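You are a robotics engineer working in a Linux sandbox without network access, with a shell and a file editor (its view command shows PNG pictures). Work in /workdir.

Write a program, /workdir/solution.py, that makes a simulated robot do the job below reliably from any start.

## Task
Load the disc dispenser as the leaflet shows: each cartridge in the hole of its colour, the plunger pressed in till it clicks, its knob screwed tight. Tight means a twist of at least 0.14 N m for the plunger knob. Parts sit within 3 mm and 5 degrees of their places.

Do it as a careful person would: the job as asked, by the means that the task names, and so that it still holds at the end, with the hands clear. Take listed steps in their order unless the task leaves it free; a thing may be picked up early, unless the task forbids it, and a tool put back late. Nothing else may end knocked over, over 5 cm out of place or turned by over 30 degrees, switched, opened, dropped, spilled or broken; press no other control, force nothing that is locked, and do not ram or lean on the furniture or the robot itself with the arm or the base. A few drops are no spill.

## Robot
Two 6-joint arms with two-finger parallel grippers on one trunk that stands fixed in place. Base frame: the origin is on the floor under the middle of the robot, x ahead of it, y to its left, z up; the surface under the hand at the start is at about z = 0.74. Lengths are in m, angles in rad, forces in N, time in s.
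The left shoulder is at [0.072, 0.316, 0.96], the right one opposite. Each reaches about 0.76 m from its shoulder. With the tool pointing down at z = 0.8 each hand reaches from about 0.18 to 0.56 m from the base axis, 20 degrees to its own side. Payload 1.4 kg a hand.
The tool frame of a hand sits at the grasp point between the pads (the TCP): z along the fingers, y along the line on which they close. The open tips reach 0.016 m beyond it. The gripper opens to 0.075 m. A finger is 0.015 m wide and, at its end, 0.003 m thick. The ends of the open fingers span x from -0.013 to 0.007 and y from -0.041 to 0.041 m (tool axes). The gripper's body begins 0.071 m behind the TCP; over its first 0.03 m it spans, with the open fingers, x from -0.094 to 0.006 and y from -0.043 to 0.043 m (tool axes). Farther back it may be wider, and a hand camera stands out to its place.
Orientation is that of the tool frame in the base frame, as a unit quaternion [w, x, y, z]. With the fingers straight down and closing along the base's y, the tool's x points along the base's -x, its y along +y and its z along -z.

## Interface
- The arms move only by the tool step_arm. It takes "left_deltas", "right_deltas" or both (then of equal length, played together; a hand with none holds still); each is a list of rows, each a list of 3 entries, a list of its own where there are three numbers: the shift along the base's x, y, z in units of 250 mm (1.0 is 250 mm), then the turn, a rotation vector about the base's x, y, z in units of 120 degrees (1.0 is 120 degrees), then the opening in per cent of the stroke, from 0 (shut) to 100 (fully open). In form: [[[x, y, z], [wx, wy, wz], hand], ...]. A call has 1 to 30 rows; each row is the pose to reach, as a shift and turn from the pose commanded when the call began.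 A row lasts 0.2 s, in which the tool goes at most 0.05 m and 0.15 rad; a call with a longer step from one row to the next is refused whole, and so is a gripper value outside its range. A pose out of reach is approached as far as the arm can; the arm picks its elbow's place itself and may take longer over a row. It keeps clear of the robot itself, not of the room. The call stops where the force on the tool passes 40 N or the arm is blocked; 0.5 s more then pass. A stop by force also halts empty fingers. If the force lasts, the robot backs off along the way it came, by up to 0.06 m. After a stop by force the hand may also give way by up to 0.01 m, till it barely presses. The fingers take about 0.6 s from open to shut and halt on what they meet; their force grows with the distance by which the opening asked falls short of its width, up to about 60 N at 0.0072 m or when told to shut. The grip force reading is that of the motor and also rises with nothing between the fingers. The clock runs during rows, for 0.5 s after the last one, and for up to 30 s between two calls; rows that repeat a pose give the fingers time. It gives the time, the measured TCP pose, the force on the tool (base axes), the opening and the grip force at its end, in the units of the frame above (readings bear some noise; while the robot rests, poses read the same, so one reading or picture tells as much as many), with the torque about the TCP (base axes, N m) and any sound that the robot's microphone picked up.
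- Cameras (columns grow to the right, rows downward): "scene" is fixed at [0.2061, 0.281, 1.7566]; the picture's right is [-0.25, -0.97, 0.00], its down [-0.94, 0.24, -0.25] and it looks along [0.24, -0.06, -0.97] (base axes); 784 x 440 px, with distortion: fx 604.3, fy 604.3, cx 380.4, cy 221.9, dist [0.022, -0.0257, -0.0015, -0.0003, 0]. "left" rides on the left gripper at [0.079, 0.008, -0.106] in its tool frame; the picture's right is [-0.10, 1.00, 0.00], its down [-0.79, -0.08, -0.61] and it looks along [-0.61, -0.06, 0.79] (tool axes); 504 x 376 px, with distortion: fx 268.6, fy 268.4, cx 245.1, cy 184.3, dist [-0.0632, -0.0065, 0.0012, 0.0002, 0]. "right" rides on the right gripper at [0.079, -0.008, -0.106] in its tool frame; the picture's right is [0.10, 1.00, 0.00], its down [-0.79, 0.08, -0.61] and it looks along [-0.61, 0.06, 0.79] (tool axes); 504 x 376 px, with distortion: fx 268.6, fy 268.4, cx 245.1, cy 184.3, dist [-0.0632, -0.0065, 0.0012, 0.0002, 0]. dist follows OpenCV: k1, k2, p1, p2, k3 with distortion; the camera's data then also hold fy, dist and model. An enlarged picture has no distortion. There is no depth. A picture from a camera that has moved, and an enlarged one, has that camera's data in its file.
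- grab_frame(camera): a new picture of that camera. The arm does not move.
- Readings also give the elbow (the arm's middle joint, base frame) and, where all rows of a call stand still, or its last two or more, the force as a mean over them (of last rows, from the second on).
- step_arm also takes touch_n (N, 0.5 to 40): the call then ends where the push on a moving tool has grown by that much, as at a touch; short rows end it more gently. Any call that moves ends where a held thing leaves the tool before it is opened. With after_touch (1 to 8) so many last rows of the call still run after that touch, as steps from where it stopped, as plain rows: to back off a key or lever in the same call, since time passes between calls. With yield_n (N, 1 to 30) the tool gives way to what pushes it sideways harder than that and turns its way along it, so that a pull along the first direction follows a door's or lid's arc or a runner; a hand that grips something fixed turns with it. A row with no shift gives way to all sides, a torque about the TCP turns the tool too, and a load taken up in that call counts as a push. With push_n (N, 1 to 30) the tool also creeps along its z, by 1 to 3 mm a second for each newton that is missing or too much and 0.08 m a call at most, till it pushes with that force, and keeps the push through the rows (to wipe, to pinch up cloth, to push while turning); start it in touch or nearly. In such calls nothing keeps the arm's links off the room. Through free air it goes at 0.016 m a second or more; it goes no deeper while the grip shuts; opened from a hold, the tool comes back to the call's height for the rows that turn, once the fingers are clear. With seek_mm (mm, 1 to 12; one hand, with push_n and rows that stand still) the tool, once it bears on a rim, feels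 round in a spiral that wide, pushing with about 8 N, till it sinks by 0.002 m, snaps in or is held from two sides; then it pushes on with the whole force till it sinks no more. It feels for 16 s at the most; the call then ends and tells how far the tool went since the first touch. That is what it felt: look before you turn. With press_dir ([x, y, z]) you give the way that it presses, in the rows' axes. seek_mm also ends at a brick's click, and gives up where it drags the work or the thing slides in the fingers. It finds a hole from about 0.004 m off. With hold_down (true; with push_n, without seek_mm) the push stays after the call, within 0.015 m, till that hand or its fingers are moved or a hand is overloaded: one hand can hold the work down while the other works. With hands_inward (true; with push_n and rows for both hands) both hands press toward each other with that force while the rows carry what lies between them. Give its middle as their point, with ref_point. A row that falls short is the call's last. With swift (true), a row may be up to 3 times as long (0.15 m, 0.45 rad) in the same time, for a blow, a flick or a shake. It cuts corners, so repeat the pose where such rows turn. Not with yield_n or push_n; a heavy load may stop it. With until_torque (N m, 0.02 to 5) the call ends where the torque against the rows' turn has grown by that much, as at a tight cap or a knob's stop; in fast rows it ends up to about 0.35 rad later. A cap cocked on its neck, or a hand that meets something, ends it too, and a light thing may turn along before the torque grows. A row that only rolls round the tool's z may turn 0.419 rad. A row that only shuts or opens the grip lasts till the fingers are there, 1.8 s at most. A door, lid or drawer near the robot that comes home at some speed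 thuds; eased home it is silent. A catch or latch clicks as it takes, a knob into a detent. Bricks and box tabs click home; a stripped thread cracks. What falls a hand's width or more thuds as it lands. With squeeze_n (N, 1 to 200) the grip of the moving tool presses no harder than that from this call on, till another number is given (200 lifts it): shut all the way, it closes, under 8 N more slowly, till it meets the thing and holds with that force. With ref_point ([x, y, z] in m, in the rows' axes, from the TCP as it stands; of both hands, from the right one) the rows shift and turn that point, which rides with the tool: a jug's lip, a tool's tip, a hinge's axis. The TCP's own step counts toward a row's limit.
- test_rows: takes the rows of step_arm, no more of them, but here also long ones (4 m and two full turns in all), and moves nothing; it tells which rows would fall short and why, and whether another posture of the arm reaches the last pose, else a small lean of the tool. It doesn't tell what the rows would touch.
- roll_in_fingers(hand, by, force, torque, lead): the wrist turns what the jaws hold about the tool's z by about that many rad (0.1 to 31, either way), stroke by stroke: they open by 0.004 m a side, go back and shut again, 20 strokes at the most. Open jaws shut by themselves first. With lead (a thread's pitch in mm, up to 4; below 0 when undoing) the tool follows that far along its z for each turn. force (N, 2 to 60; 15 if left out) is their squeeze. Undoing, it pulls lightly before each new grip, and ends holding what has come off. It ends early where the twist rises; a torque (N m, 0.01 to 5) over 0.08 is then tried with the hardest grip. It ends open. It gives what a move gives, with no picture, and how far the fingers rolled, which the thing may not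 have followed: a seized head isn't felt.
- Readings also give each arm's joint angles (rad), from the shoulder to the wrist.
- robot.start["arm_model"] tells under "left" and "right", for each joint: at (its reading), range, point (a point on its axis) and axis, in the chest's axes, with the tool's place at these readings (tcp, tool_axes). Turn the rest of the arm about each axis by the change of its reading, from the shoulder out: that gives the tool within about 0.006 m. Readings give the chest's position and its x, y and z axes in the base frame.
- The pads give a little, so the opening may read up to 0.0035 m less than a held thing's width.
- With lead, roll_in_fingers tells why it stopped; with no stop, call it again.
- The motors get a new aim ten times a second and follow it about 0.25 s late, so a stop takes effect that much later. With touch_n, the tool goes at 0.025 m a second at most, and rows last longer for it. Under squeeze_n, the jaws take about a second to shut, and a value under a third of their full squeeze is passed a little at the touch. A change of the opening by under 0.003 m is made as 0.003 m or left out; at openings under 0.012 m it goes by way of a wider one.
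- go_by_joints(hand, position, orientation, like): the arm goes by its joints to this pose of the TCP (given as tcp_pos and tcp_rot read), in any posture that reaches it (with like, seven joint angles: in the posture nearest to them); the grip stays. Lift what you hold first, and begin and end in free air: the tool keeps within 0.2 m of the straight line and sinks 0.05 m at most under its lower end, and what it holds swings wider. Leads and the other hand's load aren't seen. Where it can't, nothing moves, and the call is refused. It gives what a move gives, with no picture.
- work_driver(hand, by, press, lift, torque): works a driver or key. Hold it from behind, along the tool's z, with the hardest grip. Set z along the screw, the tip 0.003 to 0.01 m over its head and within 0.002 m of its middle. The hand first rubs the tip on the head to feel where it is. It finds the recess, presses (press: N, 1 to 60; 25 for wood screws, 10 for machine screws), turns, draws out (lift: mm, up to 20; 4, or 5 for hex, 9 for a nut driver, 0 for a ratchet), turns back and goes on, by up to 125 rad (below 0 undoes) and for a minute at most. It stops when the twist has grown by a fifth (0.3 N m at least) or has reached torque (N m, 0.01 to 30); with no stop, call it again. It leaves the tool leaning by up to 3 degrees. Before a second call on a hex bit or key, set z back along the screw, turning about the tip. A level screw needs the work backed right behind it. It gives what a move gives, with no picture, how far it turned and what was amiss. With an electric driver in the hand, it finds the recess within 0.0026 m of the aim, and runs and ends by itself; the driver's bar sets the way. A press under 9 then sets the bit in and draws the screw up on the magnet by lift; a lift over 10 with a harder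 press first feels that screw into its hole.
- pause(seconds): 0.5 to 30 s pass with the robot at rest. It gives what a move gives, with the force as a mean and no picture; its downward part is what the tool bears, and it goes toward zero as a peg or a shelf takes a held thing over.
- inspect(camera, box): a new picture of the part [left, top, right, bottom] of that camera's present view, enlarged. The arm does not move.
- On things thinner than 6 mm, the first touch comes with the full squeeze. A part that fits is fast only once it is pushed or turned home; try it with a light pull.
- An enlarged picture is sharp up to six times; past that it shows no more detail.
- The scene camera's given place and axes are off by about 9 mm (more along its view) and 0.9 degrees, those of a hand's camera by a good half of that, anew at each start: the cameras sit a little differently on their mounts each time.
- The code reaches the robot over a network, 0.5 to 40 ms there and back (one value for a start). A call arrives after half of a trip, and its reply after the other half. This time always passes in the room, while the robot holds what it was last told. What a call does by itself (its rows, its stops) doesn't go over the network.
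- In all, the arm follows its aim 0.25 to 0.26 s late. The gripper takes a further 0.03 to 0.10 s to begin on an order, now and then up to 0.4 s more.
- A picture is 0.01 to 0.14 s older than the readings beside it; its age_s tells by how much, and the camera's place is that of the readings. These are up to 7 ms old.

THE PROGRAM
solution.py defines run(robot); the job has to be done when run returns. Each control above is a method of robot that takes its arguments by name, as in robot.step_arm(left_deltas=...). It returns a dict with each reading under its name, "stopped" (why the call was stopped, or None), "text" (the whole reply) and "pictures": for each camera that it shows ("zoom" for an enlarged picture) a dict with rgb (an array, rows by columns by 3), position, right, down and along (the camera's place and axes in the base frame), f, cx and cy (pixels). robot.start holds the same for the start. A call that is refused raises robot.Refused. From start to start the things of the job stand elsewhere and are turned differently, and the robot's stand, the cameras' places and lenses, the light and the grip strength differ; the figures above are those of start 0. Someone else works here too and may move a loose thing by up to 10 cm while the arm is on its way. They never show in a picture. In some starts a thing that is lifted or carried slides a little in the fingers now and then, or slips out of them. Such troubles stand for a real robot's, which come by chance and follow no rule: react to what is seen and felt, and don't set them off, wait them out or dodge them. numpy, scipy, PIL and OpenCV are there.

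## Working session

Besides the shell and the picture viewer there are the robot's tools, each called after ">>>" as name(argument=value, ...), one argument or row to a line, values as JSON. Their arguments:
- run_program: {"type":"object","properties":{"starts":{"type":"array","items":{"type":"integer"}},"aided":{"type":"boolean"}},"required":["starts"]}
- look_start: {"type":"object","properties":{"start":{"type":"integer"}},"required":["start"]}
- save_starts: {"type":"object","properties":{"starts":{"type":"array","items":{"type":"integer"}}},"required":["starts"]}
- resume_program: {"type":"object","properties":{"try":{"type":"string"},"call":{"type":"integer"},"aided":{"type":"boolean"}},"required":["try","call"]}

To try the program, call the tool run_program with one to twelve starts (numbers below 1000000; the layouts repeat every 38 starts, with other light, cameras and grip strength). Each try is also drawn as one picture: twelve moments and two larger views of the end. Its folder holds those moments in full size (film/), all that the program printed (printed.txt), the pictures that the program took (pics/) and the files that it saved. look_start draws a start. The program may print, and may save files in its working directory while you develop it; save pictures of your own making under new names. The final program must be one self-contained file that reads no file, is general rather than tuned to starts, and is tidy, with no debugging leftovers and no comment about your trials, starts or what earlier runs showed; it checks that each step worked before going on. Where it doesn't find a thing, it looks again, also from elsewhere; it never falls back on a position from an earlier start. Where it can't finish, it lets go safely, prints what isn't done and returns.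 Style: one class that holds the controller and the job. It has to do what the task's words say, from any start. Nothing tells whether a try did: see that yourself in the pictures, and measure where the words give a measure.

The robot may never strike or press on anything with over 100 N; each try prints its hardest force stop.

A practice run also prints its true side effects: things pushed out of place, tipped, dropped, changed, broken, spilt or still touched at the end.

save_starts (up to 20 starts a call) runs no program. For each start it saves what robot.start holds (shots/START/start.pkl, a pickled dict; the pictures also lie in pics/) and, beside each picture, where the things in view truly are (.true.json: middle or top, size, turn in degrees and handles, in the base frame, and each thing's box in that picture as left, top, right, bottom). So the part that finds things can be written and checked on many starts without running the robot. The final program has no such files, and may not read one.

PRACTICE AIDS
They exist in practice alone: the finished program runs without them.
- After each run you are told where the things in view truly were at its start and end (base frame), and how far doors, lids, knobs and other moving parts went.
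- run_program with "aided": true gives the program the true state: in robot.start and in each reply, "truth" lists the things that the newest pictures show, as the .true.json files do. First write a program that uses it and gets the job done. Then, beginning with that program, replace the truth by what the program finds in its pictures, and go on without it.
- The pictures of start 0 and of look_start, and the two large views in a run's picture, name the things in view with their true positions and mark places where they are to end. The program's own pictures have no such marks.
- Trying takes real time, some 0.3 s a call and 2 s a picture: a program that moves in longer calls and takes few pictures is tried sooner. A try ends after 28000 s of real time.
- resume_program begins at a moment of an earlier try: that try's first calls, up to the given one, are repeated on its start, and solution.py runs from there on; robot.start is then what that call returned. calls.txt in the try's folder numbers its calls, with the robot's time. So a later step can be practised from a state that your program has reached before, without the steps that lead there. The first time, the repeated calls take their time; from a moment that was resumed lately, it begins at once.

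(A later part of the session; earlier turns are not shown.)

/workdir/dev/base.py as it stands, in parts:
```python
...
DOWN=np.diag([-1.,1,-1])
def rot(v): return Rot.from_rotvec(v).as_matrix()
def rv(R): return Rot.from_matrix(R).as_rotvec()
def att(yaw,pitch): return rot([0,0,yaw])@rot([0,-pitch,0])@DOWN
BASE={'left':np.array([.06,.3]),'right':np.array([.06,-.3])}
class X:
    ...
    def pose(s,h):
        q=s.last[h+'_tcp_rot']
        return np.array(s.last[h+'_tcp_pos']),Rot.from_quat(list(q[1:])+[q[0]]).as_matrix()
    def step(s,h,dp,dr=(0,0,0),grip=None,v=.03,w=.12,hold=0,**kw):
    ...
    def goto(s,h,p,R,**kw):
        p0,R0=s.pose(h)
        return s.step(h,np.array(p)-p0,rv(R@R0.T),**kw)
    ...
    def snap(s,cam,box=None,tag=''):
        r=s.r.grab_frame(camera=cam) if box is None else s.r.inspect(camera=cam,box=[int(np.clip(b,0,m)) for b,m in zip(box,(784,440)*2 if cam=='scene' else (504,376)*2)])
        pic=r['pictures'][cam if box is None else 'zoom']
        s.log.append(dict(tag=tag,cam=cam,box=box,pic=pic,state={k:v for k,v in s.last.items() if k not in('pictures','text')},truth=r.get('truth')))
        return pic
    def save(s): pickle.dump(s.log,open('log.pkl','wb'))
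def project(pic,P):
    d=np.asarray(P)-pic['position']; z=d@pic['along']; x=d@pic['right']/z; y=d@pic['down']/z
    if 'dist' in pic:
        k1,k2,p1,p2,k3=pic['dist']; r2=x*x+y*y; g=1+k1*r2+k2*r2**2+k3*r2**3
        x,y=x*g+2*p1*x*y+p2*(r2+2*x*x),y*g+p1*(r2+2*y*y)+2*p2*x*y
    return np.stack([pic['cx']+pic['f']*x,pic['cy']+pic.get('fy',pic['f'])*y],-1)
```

View /workdir/v/a.png

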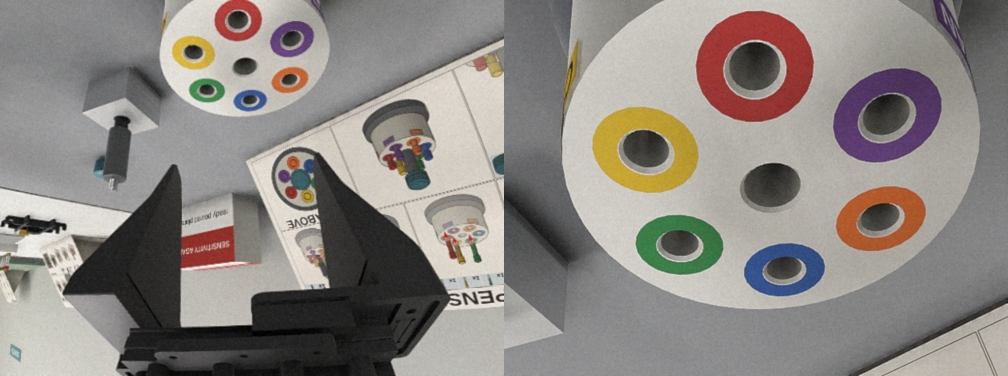

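View /workdir/runs/006_start2/film.png

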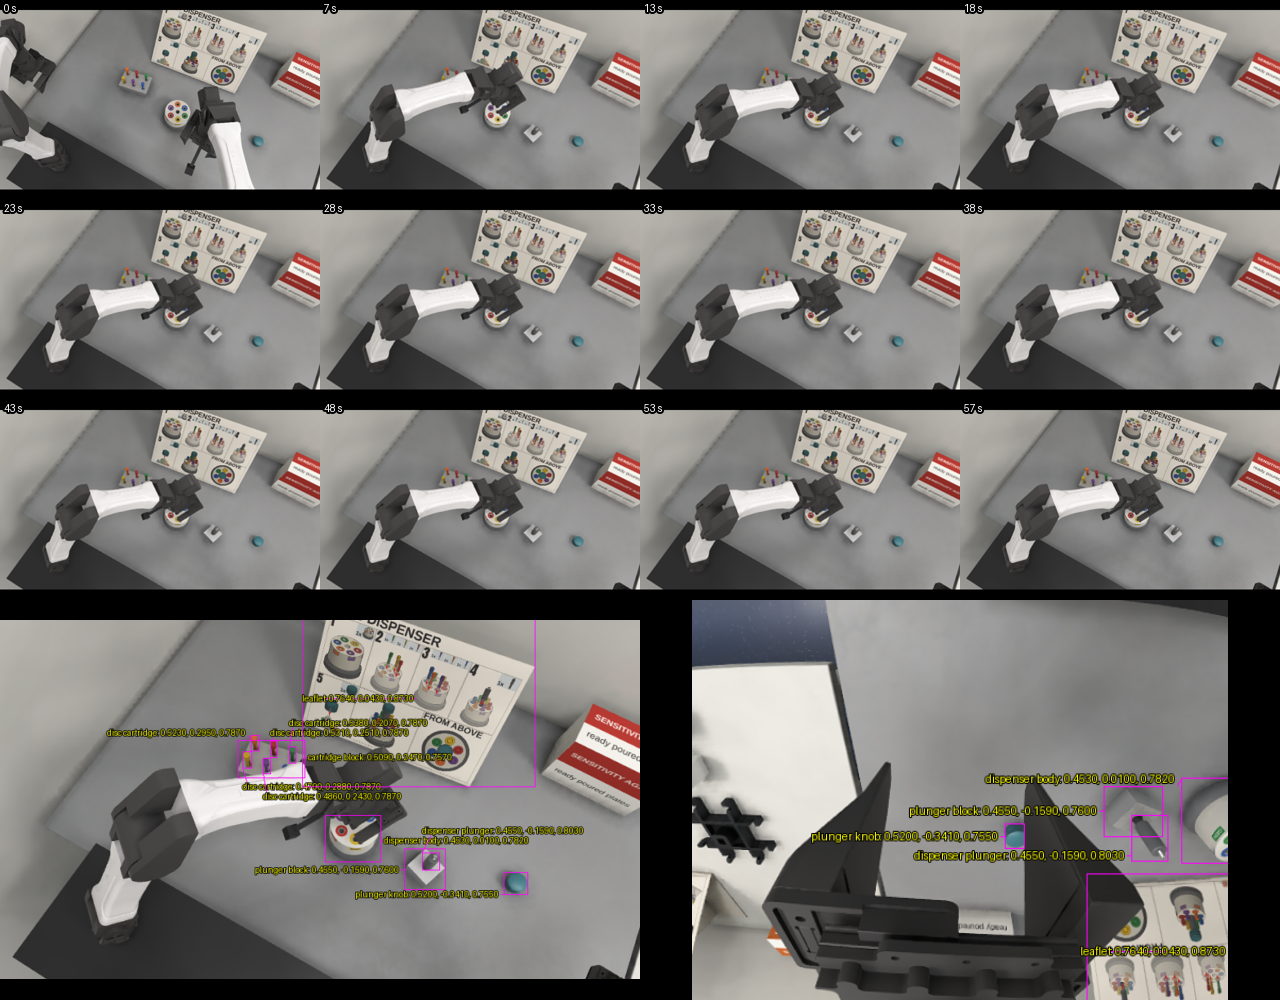

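```bash
cd /workdir; cat >> dev/base.py <<'E'
def Rx(a): return rot([a,0,0])
def Ry(a): return rot([0,a,0])
def Rz(a): return rot([0,0,a])
def fk(h,q):
    a,s,e,w,g,d=q; A=Rz(a)
    W=np.r_[BASE[h],.96]+A@([.02,0,0]+Ry(s)@[0,0,.264]+Ry(s+e-np.pi/2)@[.245,0,.06]+Ry(s+e+w-np.pi)@[0,0,-.074])
    R=A@Ry(s+e+w-np.pi)@Rx(g)@Rz(d)@DOWN
    return W+R@[.044,0,.1663],R
def ik(h,p,R):
    W=p-R@[.044,0,.1663]-np.r_[BASE[h],.96]; a=np.arctan2(W[1],W[0])
    b,g,d=Rot.from_matrix(Rz(-a)@R@DOWN).as_euler('YXZ')
    r=np.hypot(W[0],W[1])-.02+.074*np.sin(b); z=W[2]+.074*np.cos(b)
    L=np.hypot(.245,.06); c=(r*r+z*z-.264**2-L*L)/(2*.264*L)
    if abs(c)>1: return None
    bend=np.arccos(c); s=np.arctan2(r,z)-np.arctan2(L*np.sin(bend),.264+L*np.cos(bend)); e=bend+np.arctan2(.06,.245)
    return np.array([a,s,e,b+np.pi-s-e,g,d])
def jac(h,q):
    p,R=fk(h,q);J=np.zeros((6,6))
    for i in range(6):
        qq=np.array(q);qq[i]+=1e-5;p2,R2=fk(h,qq);J[:,i]=np.r_[p2-p,rv(R2@R.T)]/1e-5
    return J
def qmeas(x,h): return ik(h,*x.pose(h))
def tau(x,h): return jac(h,qmeas(x,h)).T@np.r_[x.last[h+'_wrist_force'],x.last[h+'_moment']]
def qrows(x,h,qs,**kw):
    p0,R0=x.cmd[h];rows=[]
    for q in qs:
        p,R=fk(h,q);rows.append([((p-p0)/.25).tolist(),(rv(R@R0.T)/np.radians(120)).tolist(),x.grip[h]])
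    r=x.r.step_arm(**{h+'_deltas':rows},**kw);x.last.update(r);x.cmd[h]=(p,R)
    if r['stopped']: print('STOP',r['stopped'])
    return r
E
cat > dev/e2.py <<'E'
def run(robot):
    x=X(robot); B=np.array(x.truth['dispenser body'][0]['centre']); B[2]=.825
    x.goto('right',[.25,-.45,1.0],att(0,0))
    h='left'; d=B[:2]-BASE[h]; yaw=np.arctan2(d[1],d[0])
    p=B+[0,0,.10]; R=att(yaw,np.radians(30))
    x.goto(h,p+[0,0,.06],R); x.step(h,[0,0,-.06])
    q0=ik(h,*x.cmd[h]); print(q0,qmeas(x,h),x.last[h+'_joint angles'])
    L=[]
    def rec(tag): L.append((tag,ik(h,*x.cmd[h]),qmeas(x,h),tau(x,h)))
    for k in list(range(0,14))+list(range(14,-14,-1))+list(range(-14,1)):
        qrows(x,h,[q0+k*.003]); rec('sweep')
    rng=np.random.default_rng(0)
    for n in (1,3,6):
      for i in range(10):
        qa=ik(h,*x.cmd[h]); qb=q0+rng.uniform(-.03,.03,6)*[1,1,1,1,1,1]
        qrows(x,h,[qa+(qb-qa)*(j+1)/n for j in range(n)]); rec('jump%d'%n)
        r=robot.pause(seconds=.5); x.last.update(r); rec('after')
    for per in (1,2):
      for i in range(8):
        qb=q0+rng.uniform(-.02,.02,6); qrows(x,h,[qb]*2)
        n=24//per
        qrows(x,h,[qb+np.array([1,-1,1,-1,1,1])*.025*(1-j/n)*(-1)**j for j in range(n) for _ in range(per)]+[qb]); rec('dither%d'%per)
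    pickle.dump(L,open('L.pkl','wb'))
E
cat dev/base.py dev/e2.py > solution.py
```

```text
(no output)
```

>>> run_program(
  starts=[2,7],
  aided=true,
)

```text
start 2: the program ran to its end; ended at 219 s after 152 calls; force stops 0; side effects: none; picture: runs/007_start2/film.png
truly, at the start (base frame, m): dispenser body middle [0.453, 0.01, 0.782], turned 117.0 degrees; disc cartridge middle [0.531, 0.251, 0.787], turned -80.0 degrees; disc cartridge middle [0.479, 0.288, 0.787], turned -80.0 degrees; disc cartridge middle [0.538, 0.207, 0.787], turned -80.0 degrees; disc cartridge middle [0.494, 0.199, 0.787], turned -80.0 degrees; disc cartridge middle [0.523, 0.295, 0.787], turned -80.0 degrees; disc cartridge middle [0.486, 0.243, 0.787], turned -80.0 degrees; dispenser plunger middle [0.455, -0.159, 0.803], turned -111.0 degrees; plunger knob middle [0.52, -0.341, 0.755], turned 140.0 degrees; plunger block middle [0.455, -0.159, 0.76], turned -111.0 degrees; cartridge block middle [0.509, 0.247, 0.757], turned -80.0 degrees
truly, at the end (base frame, m): dispenser body middle [0.453, 0.01, 0.782], turned 117.0 degrees; disc cartridge middle [0.531, 0.251, 0.787], turned -80.0 degrees; disc cartridge middle [0.479, 0.288, 0.787], turned -80.0 degrees; disc cartridge middle [0.538, 0.207, 0.787], turned -80.0 degrees; disc cartridge middle [0.494, 0.199, 0.787], turned -80.0 degrees; disc cartridge middle [0.523, 0.295, 0.787], turned -80.0 degrees; disc cartridge middle [0.486, 0.243, 0.787], turned -80.0 degrees; dispenser plunger middle [0.455, -0.159, 0.803], turned -111.0 degrees; plunger knob middle [0.52, -0.341, 0.755], turned 140.0 degrees; plunger block middle [0.455, -0.159, 0.76], turned -111.0 degrees; cartridge block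 middle [0.509, 0.247, 0.757], turned -80.0 degrees; leaflet middle [0.764, 0.043, 0.873], turned -85.0 degrees
[-0.6358  0.542   1.3924  0.6836  0.      0.    ] [-0.6307  0.5225  1.3904  0.7251 -0.013  -0.0022] [0.63, 0.522, 0.0, 1.393, 0.723, 1.559, -0.003]

start 7: the program ran to its end; ended at 223 s after 152 calls; force stops 0; side effects: none; picture: runs/007_start7/film.png
truly, at the start (base frame, m): dispenser body middle [0.484, 0.044, 0.782], turned -174.0 degrees; disc cartridge middle [0.503, 0.247, 0.787], turned -77.0 degrees; disc cartridge middle [0.449, 0.28, 0.787], turned -77.0 degrees; disc cartridge middle [0.513, 0.203, 0.787], turned -77.0 degrees; disc cartridge middle [0.47, 0.192, 0.787], turned -77.0 degrees; disc cartridge middle [0.492, 0.29, 0.787], turned -77.0 degrees; disc cartridge middle [0.459, 0.236, 0.787], turned -77.0 degrees; dispenser plunger middle [0.417, -0.179, 0.803], turned -126.0 degrees; plunger knob middle [0.496, -0.272, 0.755], turned -40.0 degrees; plunger block middle [0.417, -0.179, 0.76], turned -126.0 degrees; cartridge block middle [0.481, 0.241, 0.757], turned -77.0 degrees
truly, at the end (base frame, m): dispenser body middle [0.484, 0.044, 0.782], turned -174.0 degrees; disc cartridge middle [0.47, 0.192, 0.787], turned -77.0 degrees; disc cartridge middle [0.492, 0.29, 0.787], turned -77.0 degrees; disc cartridge middle [0.459, 0.236, 0.787], turned -77.0 degrees; dispenser plunger middle [0.417, -0.179, 0.803], turned -126.0 degrees; plunger knob middle [0.496, -0.272, 0.755], turned -40.0 degrees; cartridge block middle [0.481, 0.241, 0.757], turned -77.0 degrees; plunger block middle [0.417, -0.179, 0.76], turned -126.0 degrees; leaflet middle [0.767, 0.056, 0.873], turned -99.0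 degrees
[-0.5433  0.5697  1.3493  0.699   0.0001  0.0001] [-0.5395  0.5568  1.3344  0.7443 -0.0118 -0.01  ] [0.539, 0.557, 0.0, 1.335, 0.744, 1.559, -0.01]
```

```bash
cd /workdir; python3 - <<'E'
import pickle,numpy as np
np.set_printoptions(precision=1,suppress=True,linewidth=200,floatmode='fixed')
L=pickle.load(open('runs/007_start2/L.pkl','rb'))
q0=L[0][1]
for t,c,m,tau in L[:57:2]:
    print(round((c-q0)[0]*1000),(m-q0)*1000,(c-m)*1000,tau*10)
for s in (2,7):
    L=pickle.load(open(f'runs/007_start{s}/L.pkl','rb'))
    A=np.array([(c-m) for t,c,m,tau in L]);T=np.array([tau for t,c,m,tau in L])
    for j in range(6):
        k=np.polyfit(A[:,j],T[:,j],1);print(j,'kp %.1f off %.3f res %.3f'%(k[0],k[1],np.std(T[:,j]-np.polyval(k,A[:,j]))),end=' | ')
    print()
    for tag in('dither1','dither2'):
        D=np.array([(c-m) for t,c,m,tau in L if t==tag])*1000;print(tag,D.mean(0),D.std(0))
E
```

```text
0 [  4.5 -20.0  -1.5  11.3 -11.9  -2.5] [ -4.5  20.0   1.5 -11.3  11.9   2.5] [ 0.1 -6.5 -5.3 -1.5 -0.4 -0.9]
6 [  5.5 -19.9   4.4   8.6  -2.5  -3.4] [ 0.5 25.9  1.6 -2.6  8.5  9.4] [-0.1 -6.0 -2.3  1.0 -0.5 -1.2]
12 [  8.2 -11.9   5.4   8.0   3.4  -0.5] [ 3.8 23.9  6.6  4.0  8.6 12.5] [ 1.6 -7.2 -3.6  0.2  0.4 -0.4]
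18 [ 9.8 -2.4 12.8  9.0 12.1  6.1] [ 8.2 20.4  5.2  9.0  5.9 11.9] [-2.5 -3.4  2.7  3.9 -1.4 -0.3]
24 [16.7  3.7 14.0  8.4 13.8 11.9] [ 7.3 20.3 10.0 15.6 10.2 12.1] [-6.5 -5.3 -1.1  1.5 -2.5 -0.2]
30 [23.1 11.2 14.1 19.9 17.6 14.9] [ 6.9 18.8 15.9 10.1 12.4 15.1] [-4.1 -8.2 -3.1  0.7 -1.7 -0.2]
36 [30.5 17.7 20.8 30.0 23.6 25.2] [ 5.5 18.3 15.2  6.0 12.4 10.8] [-3.6 -6.3 -0.4  2.4 -1.4 -0.3]
42 [36.8 21.9 27.3 31.0 25.9 30.0] [ 5.2 20.1 14.7 11.0 16.1 12.0] [ -2.0 -10.2  -8.2  -2.8  -1.0  -0.3]
36 [35.1 20.7 30.3 28.0 29.1 30.9] [ 0.9 15.3  5.7  8.0  6.9  5.1] [ 1.3 -5.2  1.6  3.9  0.2 -0.7]
30 [33.3 21.3 28.4 29.7 24.6 29.2] [-3.3  8.7  1.6  0.3  5.4  0.8] [-2.3 -3.8 -3.4 -1.6 -0.7  0.5]
24 [31.5 21.7 28.1 29.8 24.9 29.0] [-7.5  2.3 -4.1 -5.8 -0.9 -5.0] [0.2 2.6 7.5 6.0 0.4 0.6]
18 [23.4 19.8 29.3 28.1 25.8 30.5] [ -5.4  -1.8 -11.3 -10.1  -7.8 -12.5] [ 5.8  8.8 15.0  9.7  1.9 -0.3]
12 [16.6 20.9 25.8 27.9 24.7 24.4] [ -4.6  -8.9 -13.8 -15.9 -12.7 -12.4] [-4.0 11.6 16.7 10.2 -1.3  1.2]
6 [14.1 18.4 26.0 16.6 15.2 17.4] [ -8.1 -12.4 -20.0 -10.6  -9.2 -11.4] [ 0.1 11.1 12.4  6.6  0.3  0.2]
0 [ 6.8 17.5  9.8  8.2 11.3 12.6] [ -6.8 -17.5  -9.8  -8.2 -11.3 -12.6] [-0.5 12.0 13.8  7.4  0.2  0.5]
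-6 [ 0.7 18.4  6.8  4.5  5.6  2.5] [ -6.7 -24.4 -12.8 -10.5 -11.6  -8.5] [ 8.8  8.9  0.5 -3.5  3.1 -0.2]
-12 [-3.6 14.6  5.9  0.6 -6.3  0.1] [ -8.4 -26.6 -17.9 -12.6  -5.7 -12.1] [ 6.3 14.3  9.5  2.4  2.6  0.2]
-18 [-12.3   7.2   2.2  -8.6  -8.1  -7.7] [ -5.7 -25.2 -20.2  -9.4  -9.9 -10.3] [-1.1 13.2  7.6  1.2 -0.3  0.9]
-24 [-19.3   4.4  -6.7  -9.9 -13.1  -9.1] [ -4.7 -28.4 -17.3 -14.1 -10.9 -14.9] [ 2.3 15.1 12.2  4.5  0.8  0.4]
-30 [-23.9  -2.0 -18.3 -10.7 -20.0 -21.6] [ -6.1 -28.0 -11.7 -19.3 -10.0  -8.4] [-2.4 13.2  7.7  1.4 -0.3  0.6]
-36 [-30.2  -9.2 -18.1 -18.3 -23.1 -24.9] [ -5.8 -26.8 -17.9 -17.7 -12.9 -11.1] [ 3.2 17.7 13.2  4.4  1.3  0.7]
-42 [-35.7 -11.7 -31.0 -21.1 -30.5 -30.3] [ -6.3 -30.3 -11.0 -20.9 -11.5 -11.7] [ 0.8 15.6 11.1  3.4  0.6  0.7]
-36 [-34.8 -15.6 -29.8 -30.2 -33.8 -31.4] [ -1.2 -20.4  -6.2  -5.8  -2.2  -4.6] [ -2.9  -0.5 -13.0 -11.7  -1.0   0.7]
-30 [-30.4 -15.4 -29.1 -30.7 -35.5 -32.6] [  0.4 -14.6  -0.9   0.7   5.5   2.6] [ -0.6  -1.7 -11.8 -10.1  -0.0   0.1]
-24 [-30.6 -14.3 -30.7 -28.8 -31.0 -31.2] [ 6.6 -9.7  6.7  4.8  7.0  7.2] [ 1.5 -4.2 -9.5 -7.0  0.3 -0.9]
-18 [-25.2 -16.1 -21.1 -30.5 -27.7 -30.3] [ 7.2 -1.9  3.1 12.5  9.7 12.3] [ -4.3  -8.9 -17.1 -11.9  -2.0  -0.2]
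-12 [-17.6 -15.0 -20.5 -27.4 -25.8 -25.3] [ 5.6  3.0  8.5 15.4 13.8 13.3] [-5.0 -3.5 -5.8 -4.3 -1.8 -0.2]
-6 [-12.1 -13.6 -18.4 -19.3 -17.4 -16.2] [ 6.1  7.6 12.4 13.3 11.4 10.2] [  0.5 -11.0 -10.8  -5.2   0.0  -0.5]
0 [ -5.1 -13.8  -8.5 -14.4  -8.5 -15.4] [ 5.1 13.8  8.5 14.4  8.5 15.4] [ -3.2  -9.4 -10.6  -5.7  -1.1  -0.0]
0 kp -42.2 off -0.022 res 0.251 | 1 kp -29.8 off 0.141 res 0.698 | 2 kp -77.4 off -0.084 res 0.771 | 3 kp -12.1 off 0.074 res 0.773 | 4 kp -8.4 off 0.000 res 0.104 | 5 kp -4.1 off 0.004 res 0.042 | 
dither1 [-0.6 -1.2 -6.2  1.6 -1.0 -0.7] [0.7 9.5 5.0 1.8 0.7 3.3]
dither2 [-0.5 -1.6 -0.8 -3.3  0.4 -1.1] [1.2 3.0 2.9 1.7 0.9 0.9]
0 kp -48.2 off -0.030 res 0.237 | 1 kp -32.7 off 0.027 res 0.714 | 2 kp -73.5 off -0.124 res 0.707 | 3 kp -9.1 off 0.038 res 0.741 | 4 kp -11.7 off 0.009 res 0.105 | 5 kp -3.6 off 0.005 res 0.038 | 
dither1 [-1.0 -3.3 -4.9  0.7  0.1 -0.1] [0.6 9.8 3.7 4.0 3.1 1.1]
dither2 [-1.2 -1.6 -5.9  1.6  1.8  1.5] [0.5 4.2 3.6 1.6 1.0 0.9]
```

```bash
cd /workdir; python3 - <<'E'
import pickle,numpy as np
np.set_printoptions(precision=1,suppress=True,linewidth=200,floatmode='fixed')
L=pickle.load(open('runs/007_start2/L.pkl','rb'))
for i,(t,c,m,tau) in enumerate(L):
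    if t.startswith('jump'): print(t,'moved',((m-L[i-1][2])*1000).round().astype(int),'lag',(c-m)*1000,'after %.1f'%abs((L[i+1][2]-m)*1000).max())
E
```

```text
jump1 moved [ 7  0 -7  1 16 26] lag [  6.2  -0.5 -11.8 -15.5  11.2  13.8] after 2.4
jump1 moved [  1   3  14  21   1 -28] lag [  2.2  25.7   5.9  21.3   8.0 -14.8] after 13.0
jump1 moved [ 15  -3   5 -17  -1  10] lag [  0.3 -14.9  12.9 -20.2  10.8  17.4] after 4.4
jump1 moved [-28   1  -2  -9  -2   6] lag [ -5.0   7.2 -25.8 -11.0   1.2  13.4] after 3.9
jump1 moved [ 6 -1 37 17  3 -1] lag [ 9.0  7.4 -0.6 26.1  0.4 12.3] after 15.2
jump1 moved [  3   1 -39   3   0   0] lag [  5.9   4.0 -12.5  -7.5  -6.5  -7.9] after 3.9
jump1 moved [ -5  13  30 -16   2   1] lag [ -1.7  19.3   9.7 -15.2  -5.1  -7.5] after 12.0
jump1 moved [  3   0  -3   7 -14   3] lag [  1.3 -12.5 -28.3  21.5 -10.4   8.3] after 3.5
jump1 moved [-27   0   1  -3  16 -10] lag [ -3.0  16.8  -2.7 -17.8  15.1 -15.9] after 4.7
jump1 moved [  6  -2   1   2 -12  -7] lag [  6.7 -22.3 -25.1  18.0 -14.4  -8.7] after 4.2
jump3 moved [  5   0 -28   3   0  14] lag [  5.9 -18.1 -15.7  -0.9  -5.9  15.3] after 2.2
jump3 moved [ -4   2   2 -13   4  14] lag [ -2.8  24.2   0.1 -16.7  12.5  16.8] after 2.9
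jump3 moved [ 4  2  4 -4  2  6] lag [ 8.3 22.2  4.0  7.8  7.2 14.5] after 3.6
jump3 moved [33 -2 17 -2 -2  1] lag [ 5.9 -7.4  5.3 11.0  2.6  1.2] after 0.4
jump3 moved [-21   1  -1  23 -11  -2] lag [ -5.7   8.5   3.0  13.8 -10.8   0.1] after 1.0
jump3 moved [ 21   3 -24   2  27   0] lag [  4.3  19.5 -15.7   7.9  14.5  13.2] after 3.6
jump3 moved [-34   1  24   2 -15 -23] lag [ -8.6  19.6  11.9   4.8  -4.3 -10.9] after 4.0
jump3 moved [24  0 -9 -2 -2 20] lag [  6.3  16.1 -18.1 -10.6  -5.2  14.6] after 2.5
jump3 moved [-36  -3   4 -29   3 -28] lag [ -3.2   6.9   0.4 -13.4   8.0 -14.7] after 2.6
jump3 moved [37  1  7 -4  6 -1] lag [ 2.3 -7.7 11.8 -7.2 10.5 -8.2] after 2.5
jump6 moved [-17   1  -2  13 -13   0] lag [ -6.8 -12.4  13.4  11.7  -9.5   3.5] after 4.4
jump6 moved [ 18   1 -24   4   5   8] lag [  7.5 -24.0 -17.0  -5.4   8.6  14.1] after 2.5
jump6 moved [-1  1 -1  1 12 12] lag [ 3.0 -4.9 -6.0  2.0 13.0  7.8] after 1.5
jump6 moved [  4   0   4   3   3 -10] lag [  8.1 -15.7   4.5  11.3  11.6 -12.5] after 1.9
jump6 moved [-23   0 -11  15  -1  19] lag [ -3.8  15.9 -13.8   8.6 -12.4  10.7] after 2.6
jump6 moved [-21  -3  -3  -4  -9   0] lag [ -7.0 -14.5  -7.2  -0.7 -11.5   2.9] after 0.7
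jump6 moved [ 43   0  27 -23  -4  -7] lag [  6.2 -28.7  13.8 -13.7  -1.7  -7.0] after 3.2
jump6 moved [-15   2   1   1  -1  10] lag [-5.8 22.3  4.2  3.3 -8.3  7.7] after 2.4
jump6 moved [ 15   1  -5  33  -4 -25] lag [  3.4  -6.0 -18.7  13.8  -2.2 -11.0] after 4.2
jump6 moved [ 0  0  3 -1 18  6] lag [ 3.8 12.1  2.1  8.5 13.8 16.6] after 2.3
```

```bash
cd /workdir; cat >> dev/base.py <<'E'
def qread(st,h):
    j=st[h+'_joint angles']; s=-1 if h=='left' else 1
    return np.array([s*j[0],j[1],j[3],j[4],-s*(j[5]-np.pi/2),-s*j[6]])
def okq(q): return q is not None and -1.5<q[1]<2 and .4<q[2]<3 and abs(q[3])<1.48 and abs(q[4])<1.45 and abs(q[5])<2.0
def around(pic,P,r):
    c=project(pic,P); k=pic['f']*r/((P-pic['position'])@pic['along'])
    return [c[0]-k*4/3,c[1]-k,c[0]+k*4/3,c[1]+k]
def campic(x,h):
    p,R=x.pose(h); s=1 if h=='left' else -1
    return dict(position=p+R@[.079,s*.008,-.106],right=R@[-s*.1,1,0],down=R@[-.79,-s*.08,-.61],along=R@[-.61,-s*.06,.79],f=268.6,cx=245.1,cy=184.3)
E
cat > dev/e3.py <<'E'
def run(robot):
    x=X(robot); B=np.array(x.truth['dispenser body'][0]['centre']); B[2]=.825
    rng=np.random.default_rng(1)
    park={'left':[.25,.42,1.0],'right':[.25,-.42,1.0]}
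    for h,o in(('left','right'),('right','left')):
        x.goto(o,park[o],att(0,0))
        d=B[:2]-BASE[h]; yaw=np.arctan2(d[1],d[0]); n=0
        while n<24:
            y=yaw+rng.uniform(-1.2,1.2); th=rng.uniform(-.1,.8); R=att(y,th)
            cam=R@[.079,0,-.106]; v=R@rot([0,rng.uniform(.2,.45),0])@rot([rng.uniform(-.3,.3),0,0])@[-.61,0,.79]
            p=B-v*rng.uniform(.19,.3)-cam
            q=ik(h,p,R)
            if p[2]<.89 or (p+cam)[2]<.92 or not okq(q) or p[0]>B[0]+.01 or p[0]<.25: continue
            n+=1
            x.goto(h,p,R,hold=2)
            x.snap(h,around(campic(x,h),B,.065),'body')
            if n%3==0:
                x.step(h,[0,0,.012]); x.snap(h,around(campic(x,h),B,.065),'up')
        print(qread(x.last,h),qmeas(x,h))
    x.save(); pickle.dump(x.truth,open('truth.pkl','wb'))
E
cat dev/base.py dev/e3.py > solution.py
```

```text
(no output)
```

>>> run_program(
  starts=[2,3,33],
  aided=true,
)

```text
start 2: the program ran to its end; ended at 135 s after 130 calls; force stops 0; side effects: none; picture: runs/008_start2/film.png
truly, at the start (base frame, m): dispenser body middle [0.453, 0.01, 0.782], turned 117.0 degrees; disc cartridge middle [0.531, 0.251, 0.787], turned -80.0 degrees; disc cartridge middle [0.479, 0.288, 0.787], turned -80.0 degrees; disc cartridge middle [0.538, 0.207, 0.787], turned -80.0 degrees; disc cartridge middle [0.494, 0.199, 0.787], turned -80.0 degrees; disc cartridge middle [0.523, 0.295, 0.787], turned -80.0 degrees; disc cartridge middle [0.486, 0.243, 0.787], turned -80.0 degrees; dispenser plunger middle [0.455, -0.159, 0.803], turned -111.0 degrees; plunger knob middle [0.52, -0.341, 0.755], turned 140.0 degrees; plunger block middle [0.455, -0.159, 0.76], turned -111.0 degrees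; cartridge block middle [0.509, 0.247, 0.757], turned -80.0 degrees
truly, at the end (base frame, m): dispenser body middle [0.453, 0.01, 0.782], turned 117.0 degrees; disc cartridge middle [0.531, 0.251, 0.787], turned -80.0 degrees; disc cartridge middle [0.479, 0.288, 0.787], turned -80.0 degrees; disc cartridge middle [0.538, 0.207, 0.787], turned -80.0 degrees; disc cartridge middle [0.494, 0.199, 0.787], turned -80.0 degrees; disc cartridge middle [0.523, 0.295, 0.787], turned -80.0 degrees; disc cartridge middle [0.486, 0.243, 0.787], turned -80.0 degrees; dispenser plunger middle [0.455, -0.159, 0.803], turned -111.0 degrees; plunger knob middle [0.52, -0.341, 0.755], turned 140.0 degrees; cartridge block middle [0.509, 0.247, 0.757], turned -80.0 degrees; leaflet middle [0.764, 0.043, 0.873], turned -85.0 degrees
[-0.567   0.89    0.717   1.372  -0.1968 -0.942 ] [-0.5657  0.8901  0.7174  1.3714 -0.1989 -0.9432]
[0.473  0.105  1.969  0.447  0.4708 0.56  ] [0.4734 0.1047 1.9687 0.4458 0.4705 0.5589]

start 3: the program ran to its end; ended at 134 s after 130 calls; force stops 0; side effects: none; picture: runs/008_start3/film.png
truly, at the start (base frame, m): dispenser body middle [0.436, -0.008, 0.782], turned -102.0 degrees; disc cartridge middle [0.521, 0.257, 0.787], turned -58.0 degrees; disc cartridge middle [0.459, 0.271, 0.787], turned -58.0 degrees; disc cartridge middle [0.544, 0.219, 0.787], turned -58.0 degrees; disc cartridge middle [0.506, 0.195, 0.787], turned -58.0 degrees; disc cartridge middle [0.497, 0.295, 0.787], turned -58.0 degrees; disc cartridge middle [0.482, 0.233, 0.787], turned -58.0 degrees; dispenser plunger middle [0.538, -0.173, 0.803], turned -72.0 degrees; plunger knob middle [0.429, -0.221, 0.755], turned 80.0 degrees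; plunger block middle [0.538, -0.173, 0.76], turned -72.0 degrees; cartridge block middle [0.502, 0.245, 0.757], turned -58.0 degrees
truly, at the end (base frame, m): dispenser body middle [0.436, -0.008, 0.782], turned -102.0 degrees; disc cartridge middle [0.521, 0.257, 0.787], turned -58.0 degrees; disc cartridge middle [0.459, 0.271, 0.787], turned -58.0 degrees; disc cartridge middle [0.544, 0.219, 0.787], turned -58.0 degrees; disc cartridge middle [0.506, 0.195, 0.787], turned -58.0 degrees; disc cartridge middle [0.497, 0.295, 0.787], turned -58.0 degrees; disc cartridge middle [0.482, 0.233, 0.787], turned -58.0 degrees; dispenser plunger middle [0.538, -0.173, 0.803], turned -72.0 degrees; plunger knob middle [0.429, -0.221, 0.755], turned 80.0 degrees; plunger block middle [0.538, -0.173, 0.76], turned -72.0 degrees; cartridge block middle [0.502, 0.245, 0.757], turned -58.0 degrees
[-0.48    0.433   1.637   0.749  -0.6928 -1.117 ] [-0.4817  0.4326  1.6371  0.7488 -0.692  -1.1148]
[ 0.894   0.005   2.135   0.358  -0.3442 -0.421 ] [ 0.8948  0.005   2.1344  0.3581 -0.3441 -0.4202]

start 33: the program ran to its end; ended at 130 s after 130 calls; force stops 0; side effects: none; picture: runs/008_start33/film.png
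truly, at the start (base frame, m): dispenser body middle [0.431, 0.005, 0.782], turned -162.0 degrees; disc cartridge middle [0.482, 0.187, 0.787], turned -98.0 degrees; disc cartridge middle [0.443, 0.237, 0.787], turned -98.0 degrees; disc cartridge middle [0.476, 0.142, 0.787], turned -98.0 degrees; disc cartridge middle [0.431, 0.148, 0.787], turned -98.0 degrees; disc cartridge middle [0.488, 0.231, 0.787], turned -98.0 degrees; disc cartridge middle [0.437, 0.192, 0.787], turned -98.0 degrees; dispenser plunger middle [0.432, -0.171, 0.803], turned -70.0 degrees; plunger knob middle [0.612, -0.255, 0.755], turned -44.0 degrees; plunger block middle [0.432, -0.171, 0.76], turned -70.0 degrees; cartridge block middle [0.46, 0.189, 0.757], turned -98.0 degrees
truly, at the end (base frame, m): dispenser body middle [0.431, 0.005, 0.782], turned -162.0 degrees; disc cartridge middle [0.482, 0.187, 0.787], turned -98.0 degrees; disc cartridge middle [0.443, 0.237, 0.787], turned -98.0 degrees; disc cartridge middle [0.476, 0.142, 0.787], turned -98.0 degrees; disc cartridge middle [0.431, 0.148, 0.787], turned -98.0 degrees; disc cartridge middle [0.488, 0.231, 0.787], turned -98.0 degrees; disc cartridge middle [0.437, 0.192, 0.787], turned -98.0 degrees; dispenser plunger middle [0.432, -0.171, 0.803], turned -70.0 degrees; plunger knob middle [0.612, -0.255, 0.755], turned -44.0 degrees; plunger block middle [0.432, -0.171, 0.76], turned -70.0 degrees; cartridge block middle [0.46, 0.189, 0.757], turned -98.0 degrees; leaflet middle [0.767, 0.023, 0.873], turned -92.0 degrees
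[-0.693   0.485   1.553   0.761   0.3022  0.665 ] [-0.6931  0.4839  1.5538  0.7596  0.3026  0.6668]
[ 0.791   0.363   1.401   1.098  -0.3402 -0.904 ] [ 0.7898  0.3637  1.402   1.0968 -0.3392 -0.9038]
```

```bash
cd /workdir; cat > dev/hues.py <<'E'
import sys; sys.path.insert(0,'dev')
from base import *
import json
ims=[]
for s in (2,3,33):
    L=pickle.load(open(f'runs/008_start{s}/log.pkl','rb'))
    ims.append(np.hstack([L[i]['pic']['rgb'][:,:,::-1] for i in (0,9,40)]))
cv2.imwrite('v/a.png',cv2.resize(np.vstack(ims),None,fx=.8,fy=.8,interpolation=cv2.INTER_AREA))
# colour cast of every camera
for s in range(0,38,2):
    d=pickle.load(open(f'shots/{s}/start.pkl','rb'));o=[]
    for c in('scene','left','right'):
        im=d['pictures'][c]['rgb'].astype(float);m=np.median(im.reshape(-1,3),0)
        g=im.mean(2);hp=g-cv2.blur(g,(3,3))
        o.append('%s %.2f %.2f noise %.1f'%(int(m[1]),m[0]/m[1],m[2]/m[1],np.median(abs(hp))*1.48))
    print(s,' | '.join(o))
E
python3 dev/hues.py
```

```text
0 142 1.06 0.97 noise 0.9 | 116 0.99 1.00 noise 0.8 | 120 0.99 1.02 noise 1.4
2 122 1.01 1.00 noise 1.6 | 134 1.00 1.00 noise 1.9 | 144 1.01 1.00 noise 0.7
4 123 1.00 0.97 noise 1.3 | 100 0.98 0.90 noise 0.8 | 144 0.99 0.97 noise 0.8
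6 126 0.95 1.03 noise 1.7 | 106 0.92 1.04 noise 1.1 | 97 0.97 1.04 noise 1.6
8 114 1.05 0.97 noise 1.1 | 106 0.99 1.00 noise 0.9 | 129 1.02 0.98 noise 1.9
10 146 1.00 1.00 noise 1.5 | 119 1.03 1.01 noise 0.7 | 148 0.99 0.99 noise 1.2
12 144 1.00 1.00 noise 0.8 | 158 1.01 0.98 noise 0.6 | 160 1.03 0.97 noise 1.4
14 115 0.97 0.97 noise 0.7 | 120 1.00 0.96 noise 1.9 | 119 1.02 0.95 noise 1.8
16 121 1.02 0.98 noise 0.9 | 123 0.97 1.00 noise 0.7 | 125 1.02 0.98 noise 1.4
18 122 0.97 1.02 noise 1.2 | 111 0.99 1.00 noise 1.0 | 131 0.96 1.04 noise 0.8
20 131 0.99 0.98 noise 1.6 | 129 0.98 0.97 noise 1.2 | 118 1.01 0.97 noise 0.8
22 124 0.98 0.98 noise 1.9 | 114 0.96 0.98 noise 1.4 | 106 0.99 0.95 noise 0.8
24 130 1.02 1.01 noise 0.9 | 108 0.94 1.05 noise 1.2 | 121 0.94 1.05 noise 1.2
26 137 0.98 1.04 noise 1.5 | 99 1.00 0.99 noise 1.2 | 122 0.98 1.03 noise 0.7
28 130 1.02 0.94 noise 1.2 | 136 1.01 0.95 noise 1.0 | 140 0.98 0.94 noise 1.3
30 153 0.96 1.03 noise 1.2 | 139 0.96 1.04 noise 1.3 | 134 0.95 1.05 noise 1.0
32 129 1.01 0.98 noise 0.7 | 126 0.98 0.99 noise 1.9 | 111 0.99 1.00 noise 1.8
34 117 0.98 0.99 noise 0.8 | 97 0.99 0.99 noise 0.7 | 113 0.99 0.99 noise 1.9
36 117 0.96 0.97 noise 1.6 | 94 1.03 0.95 noise 1.1 | 128 1.06 0.91 noise 1.5
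```

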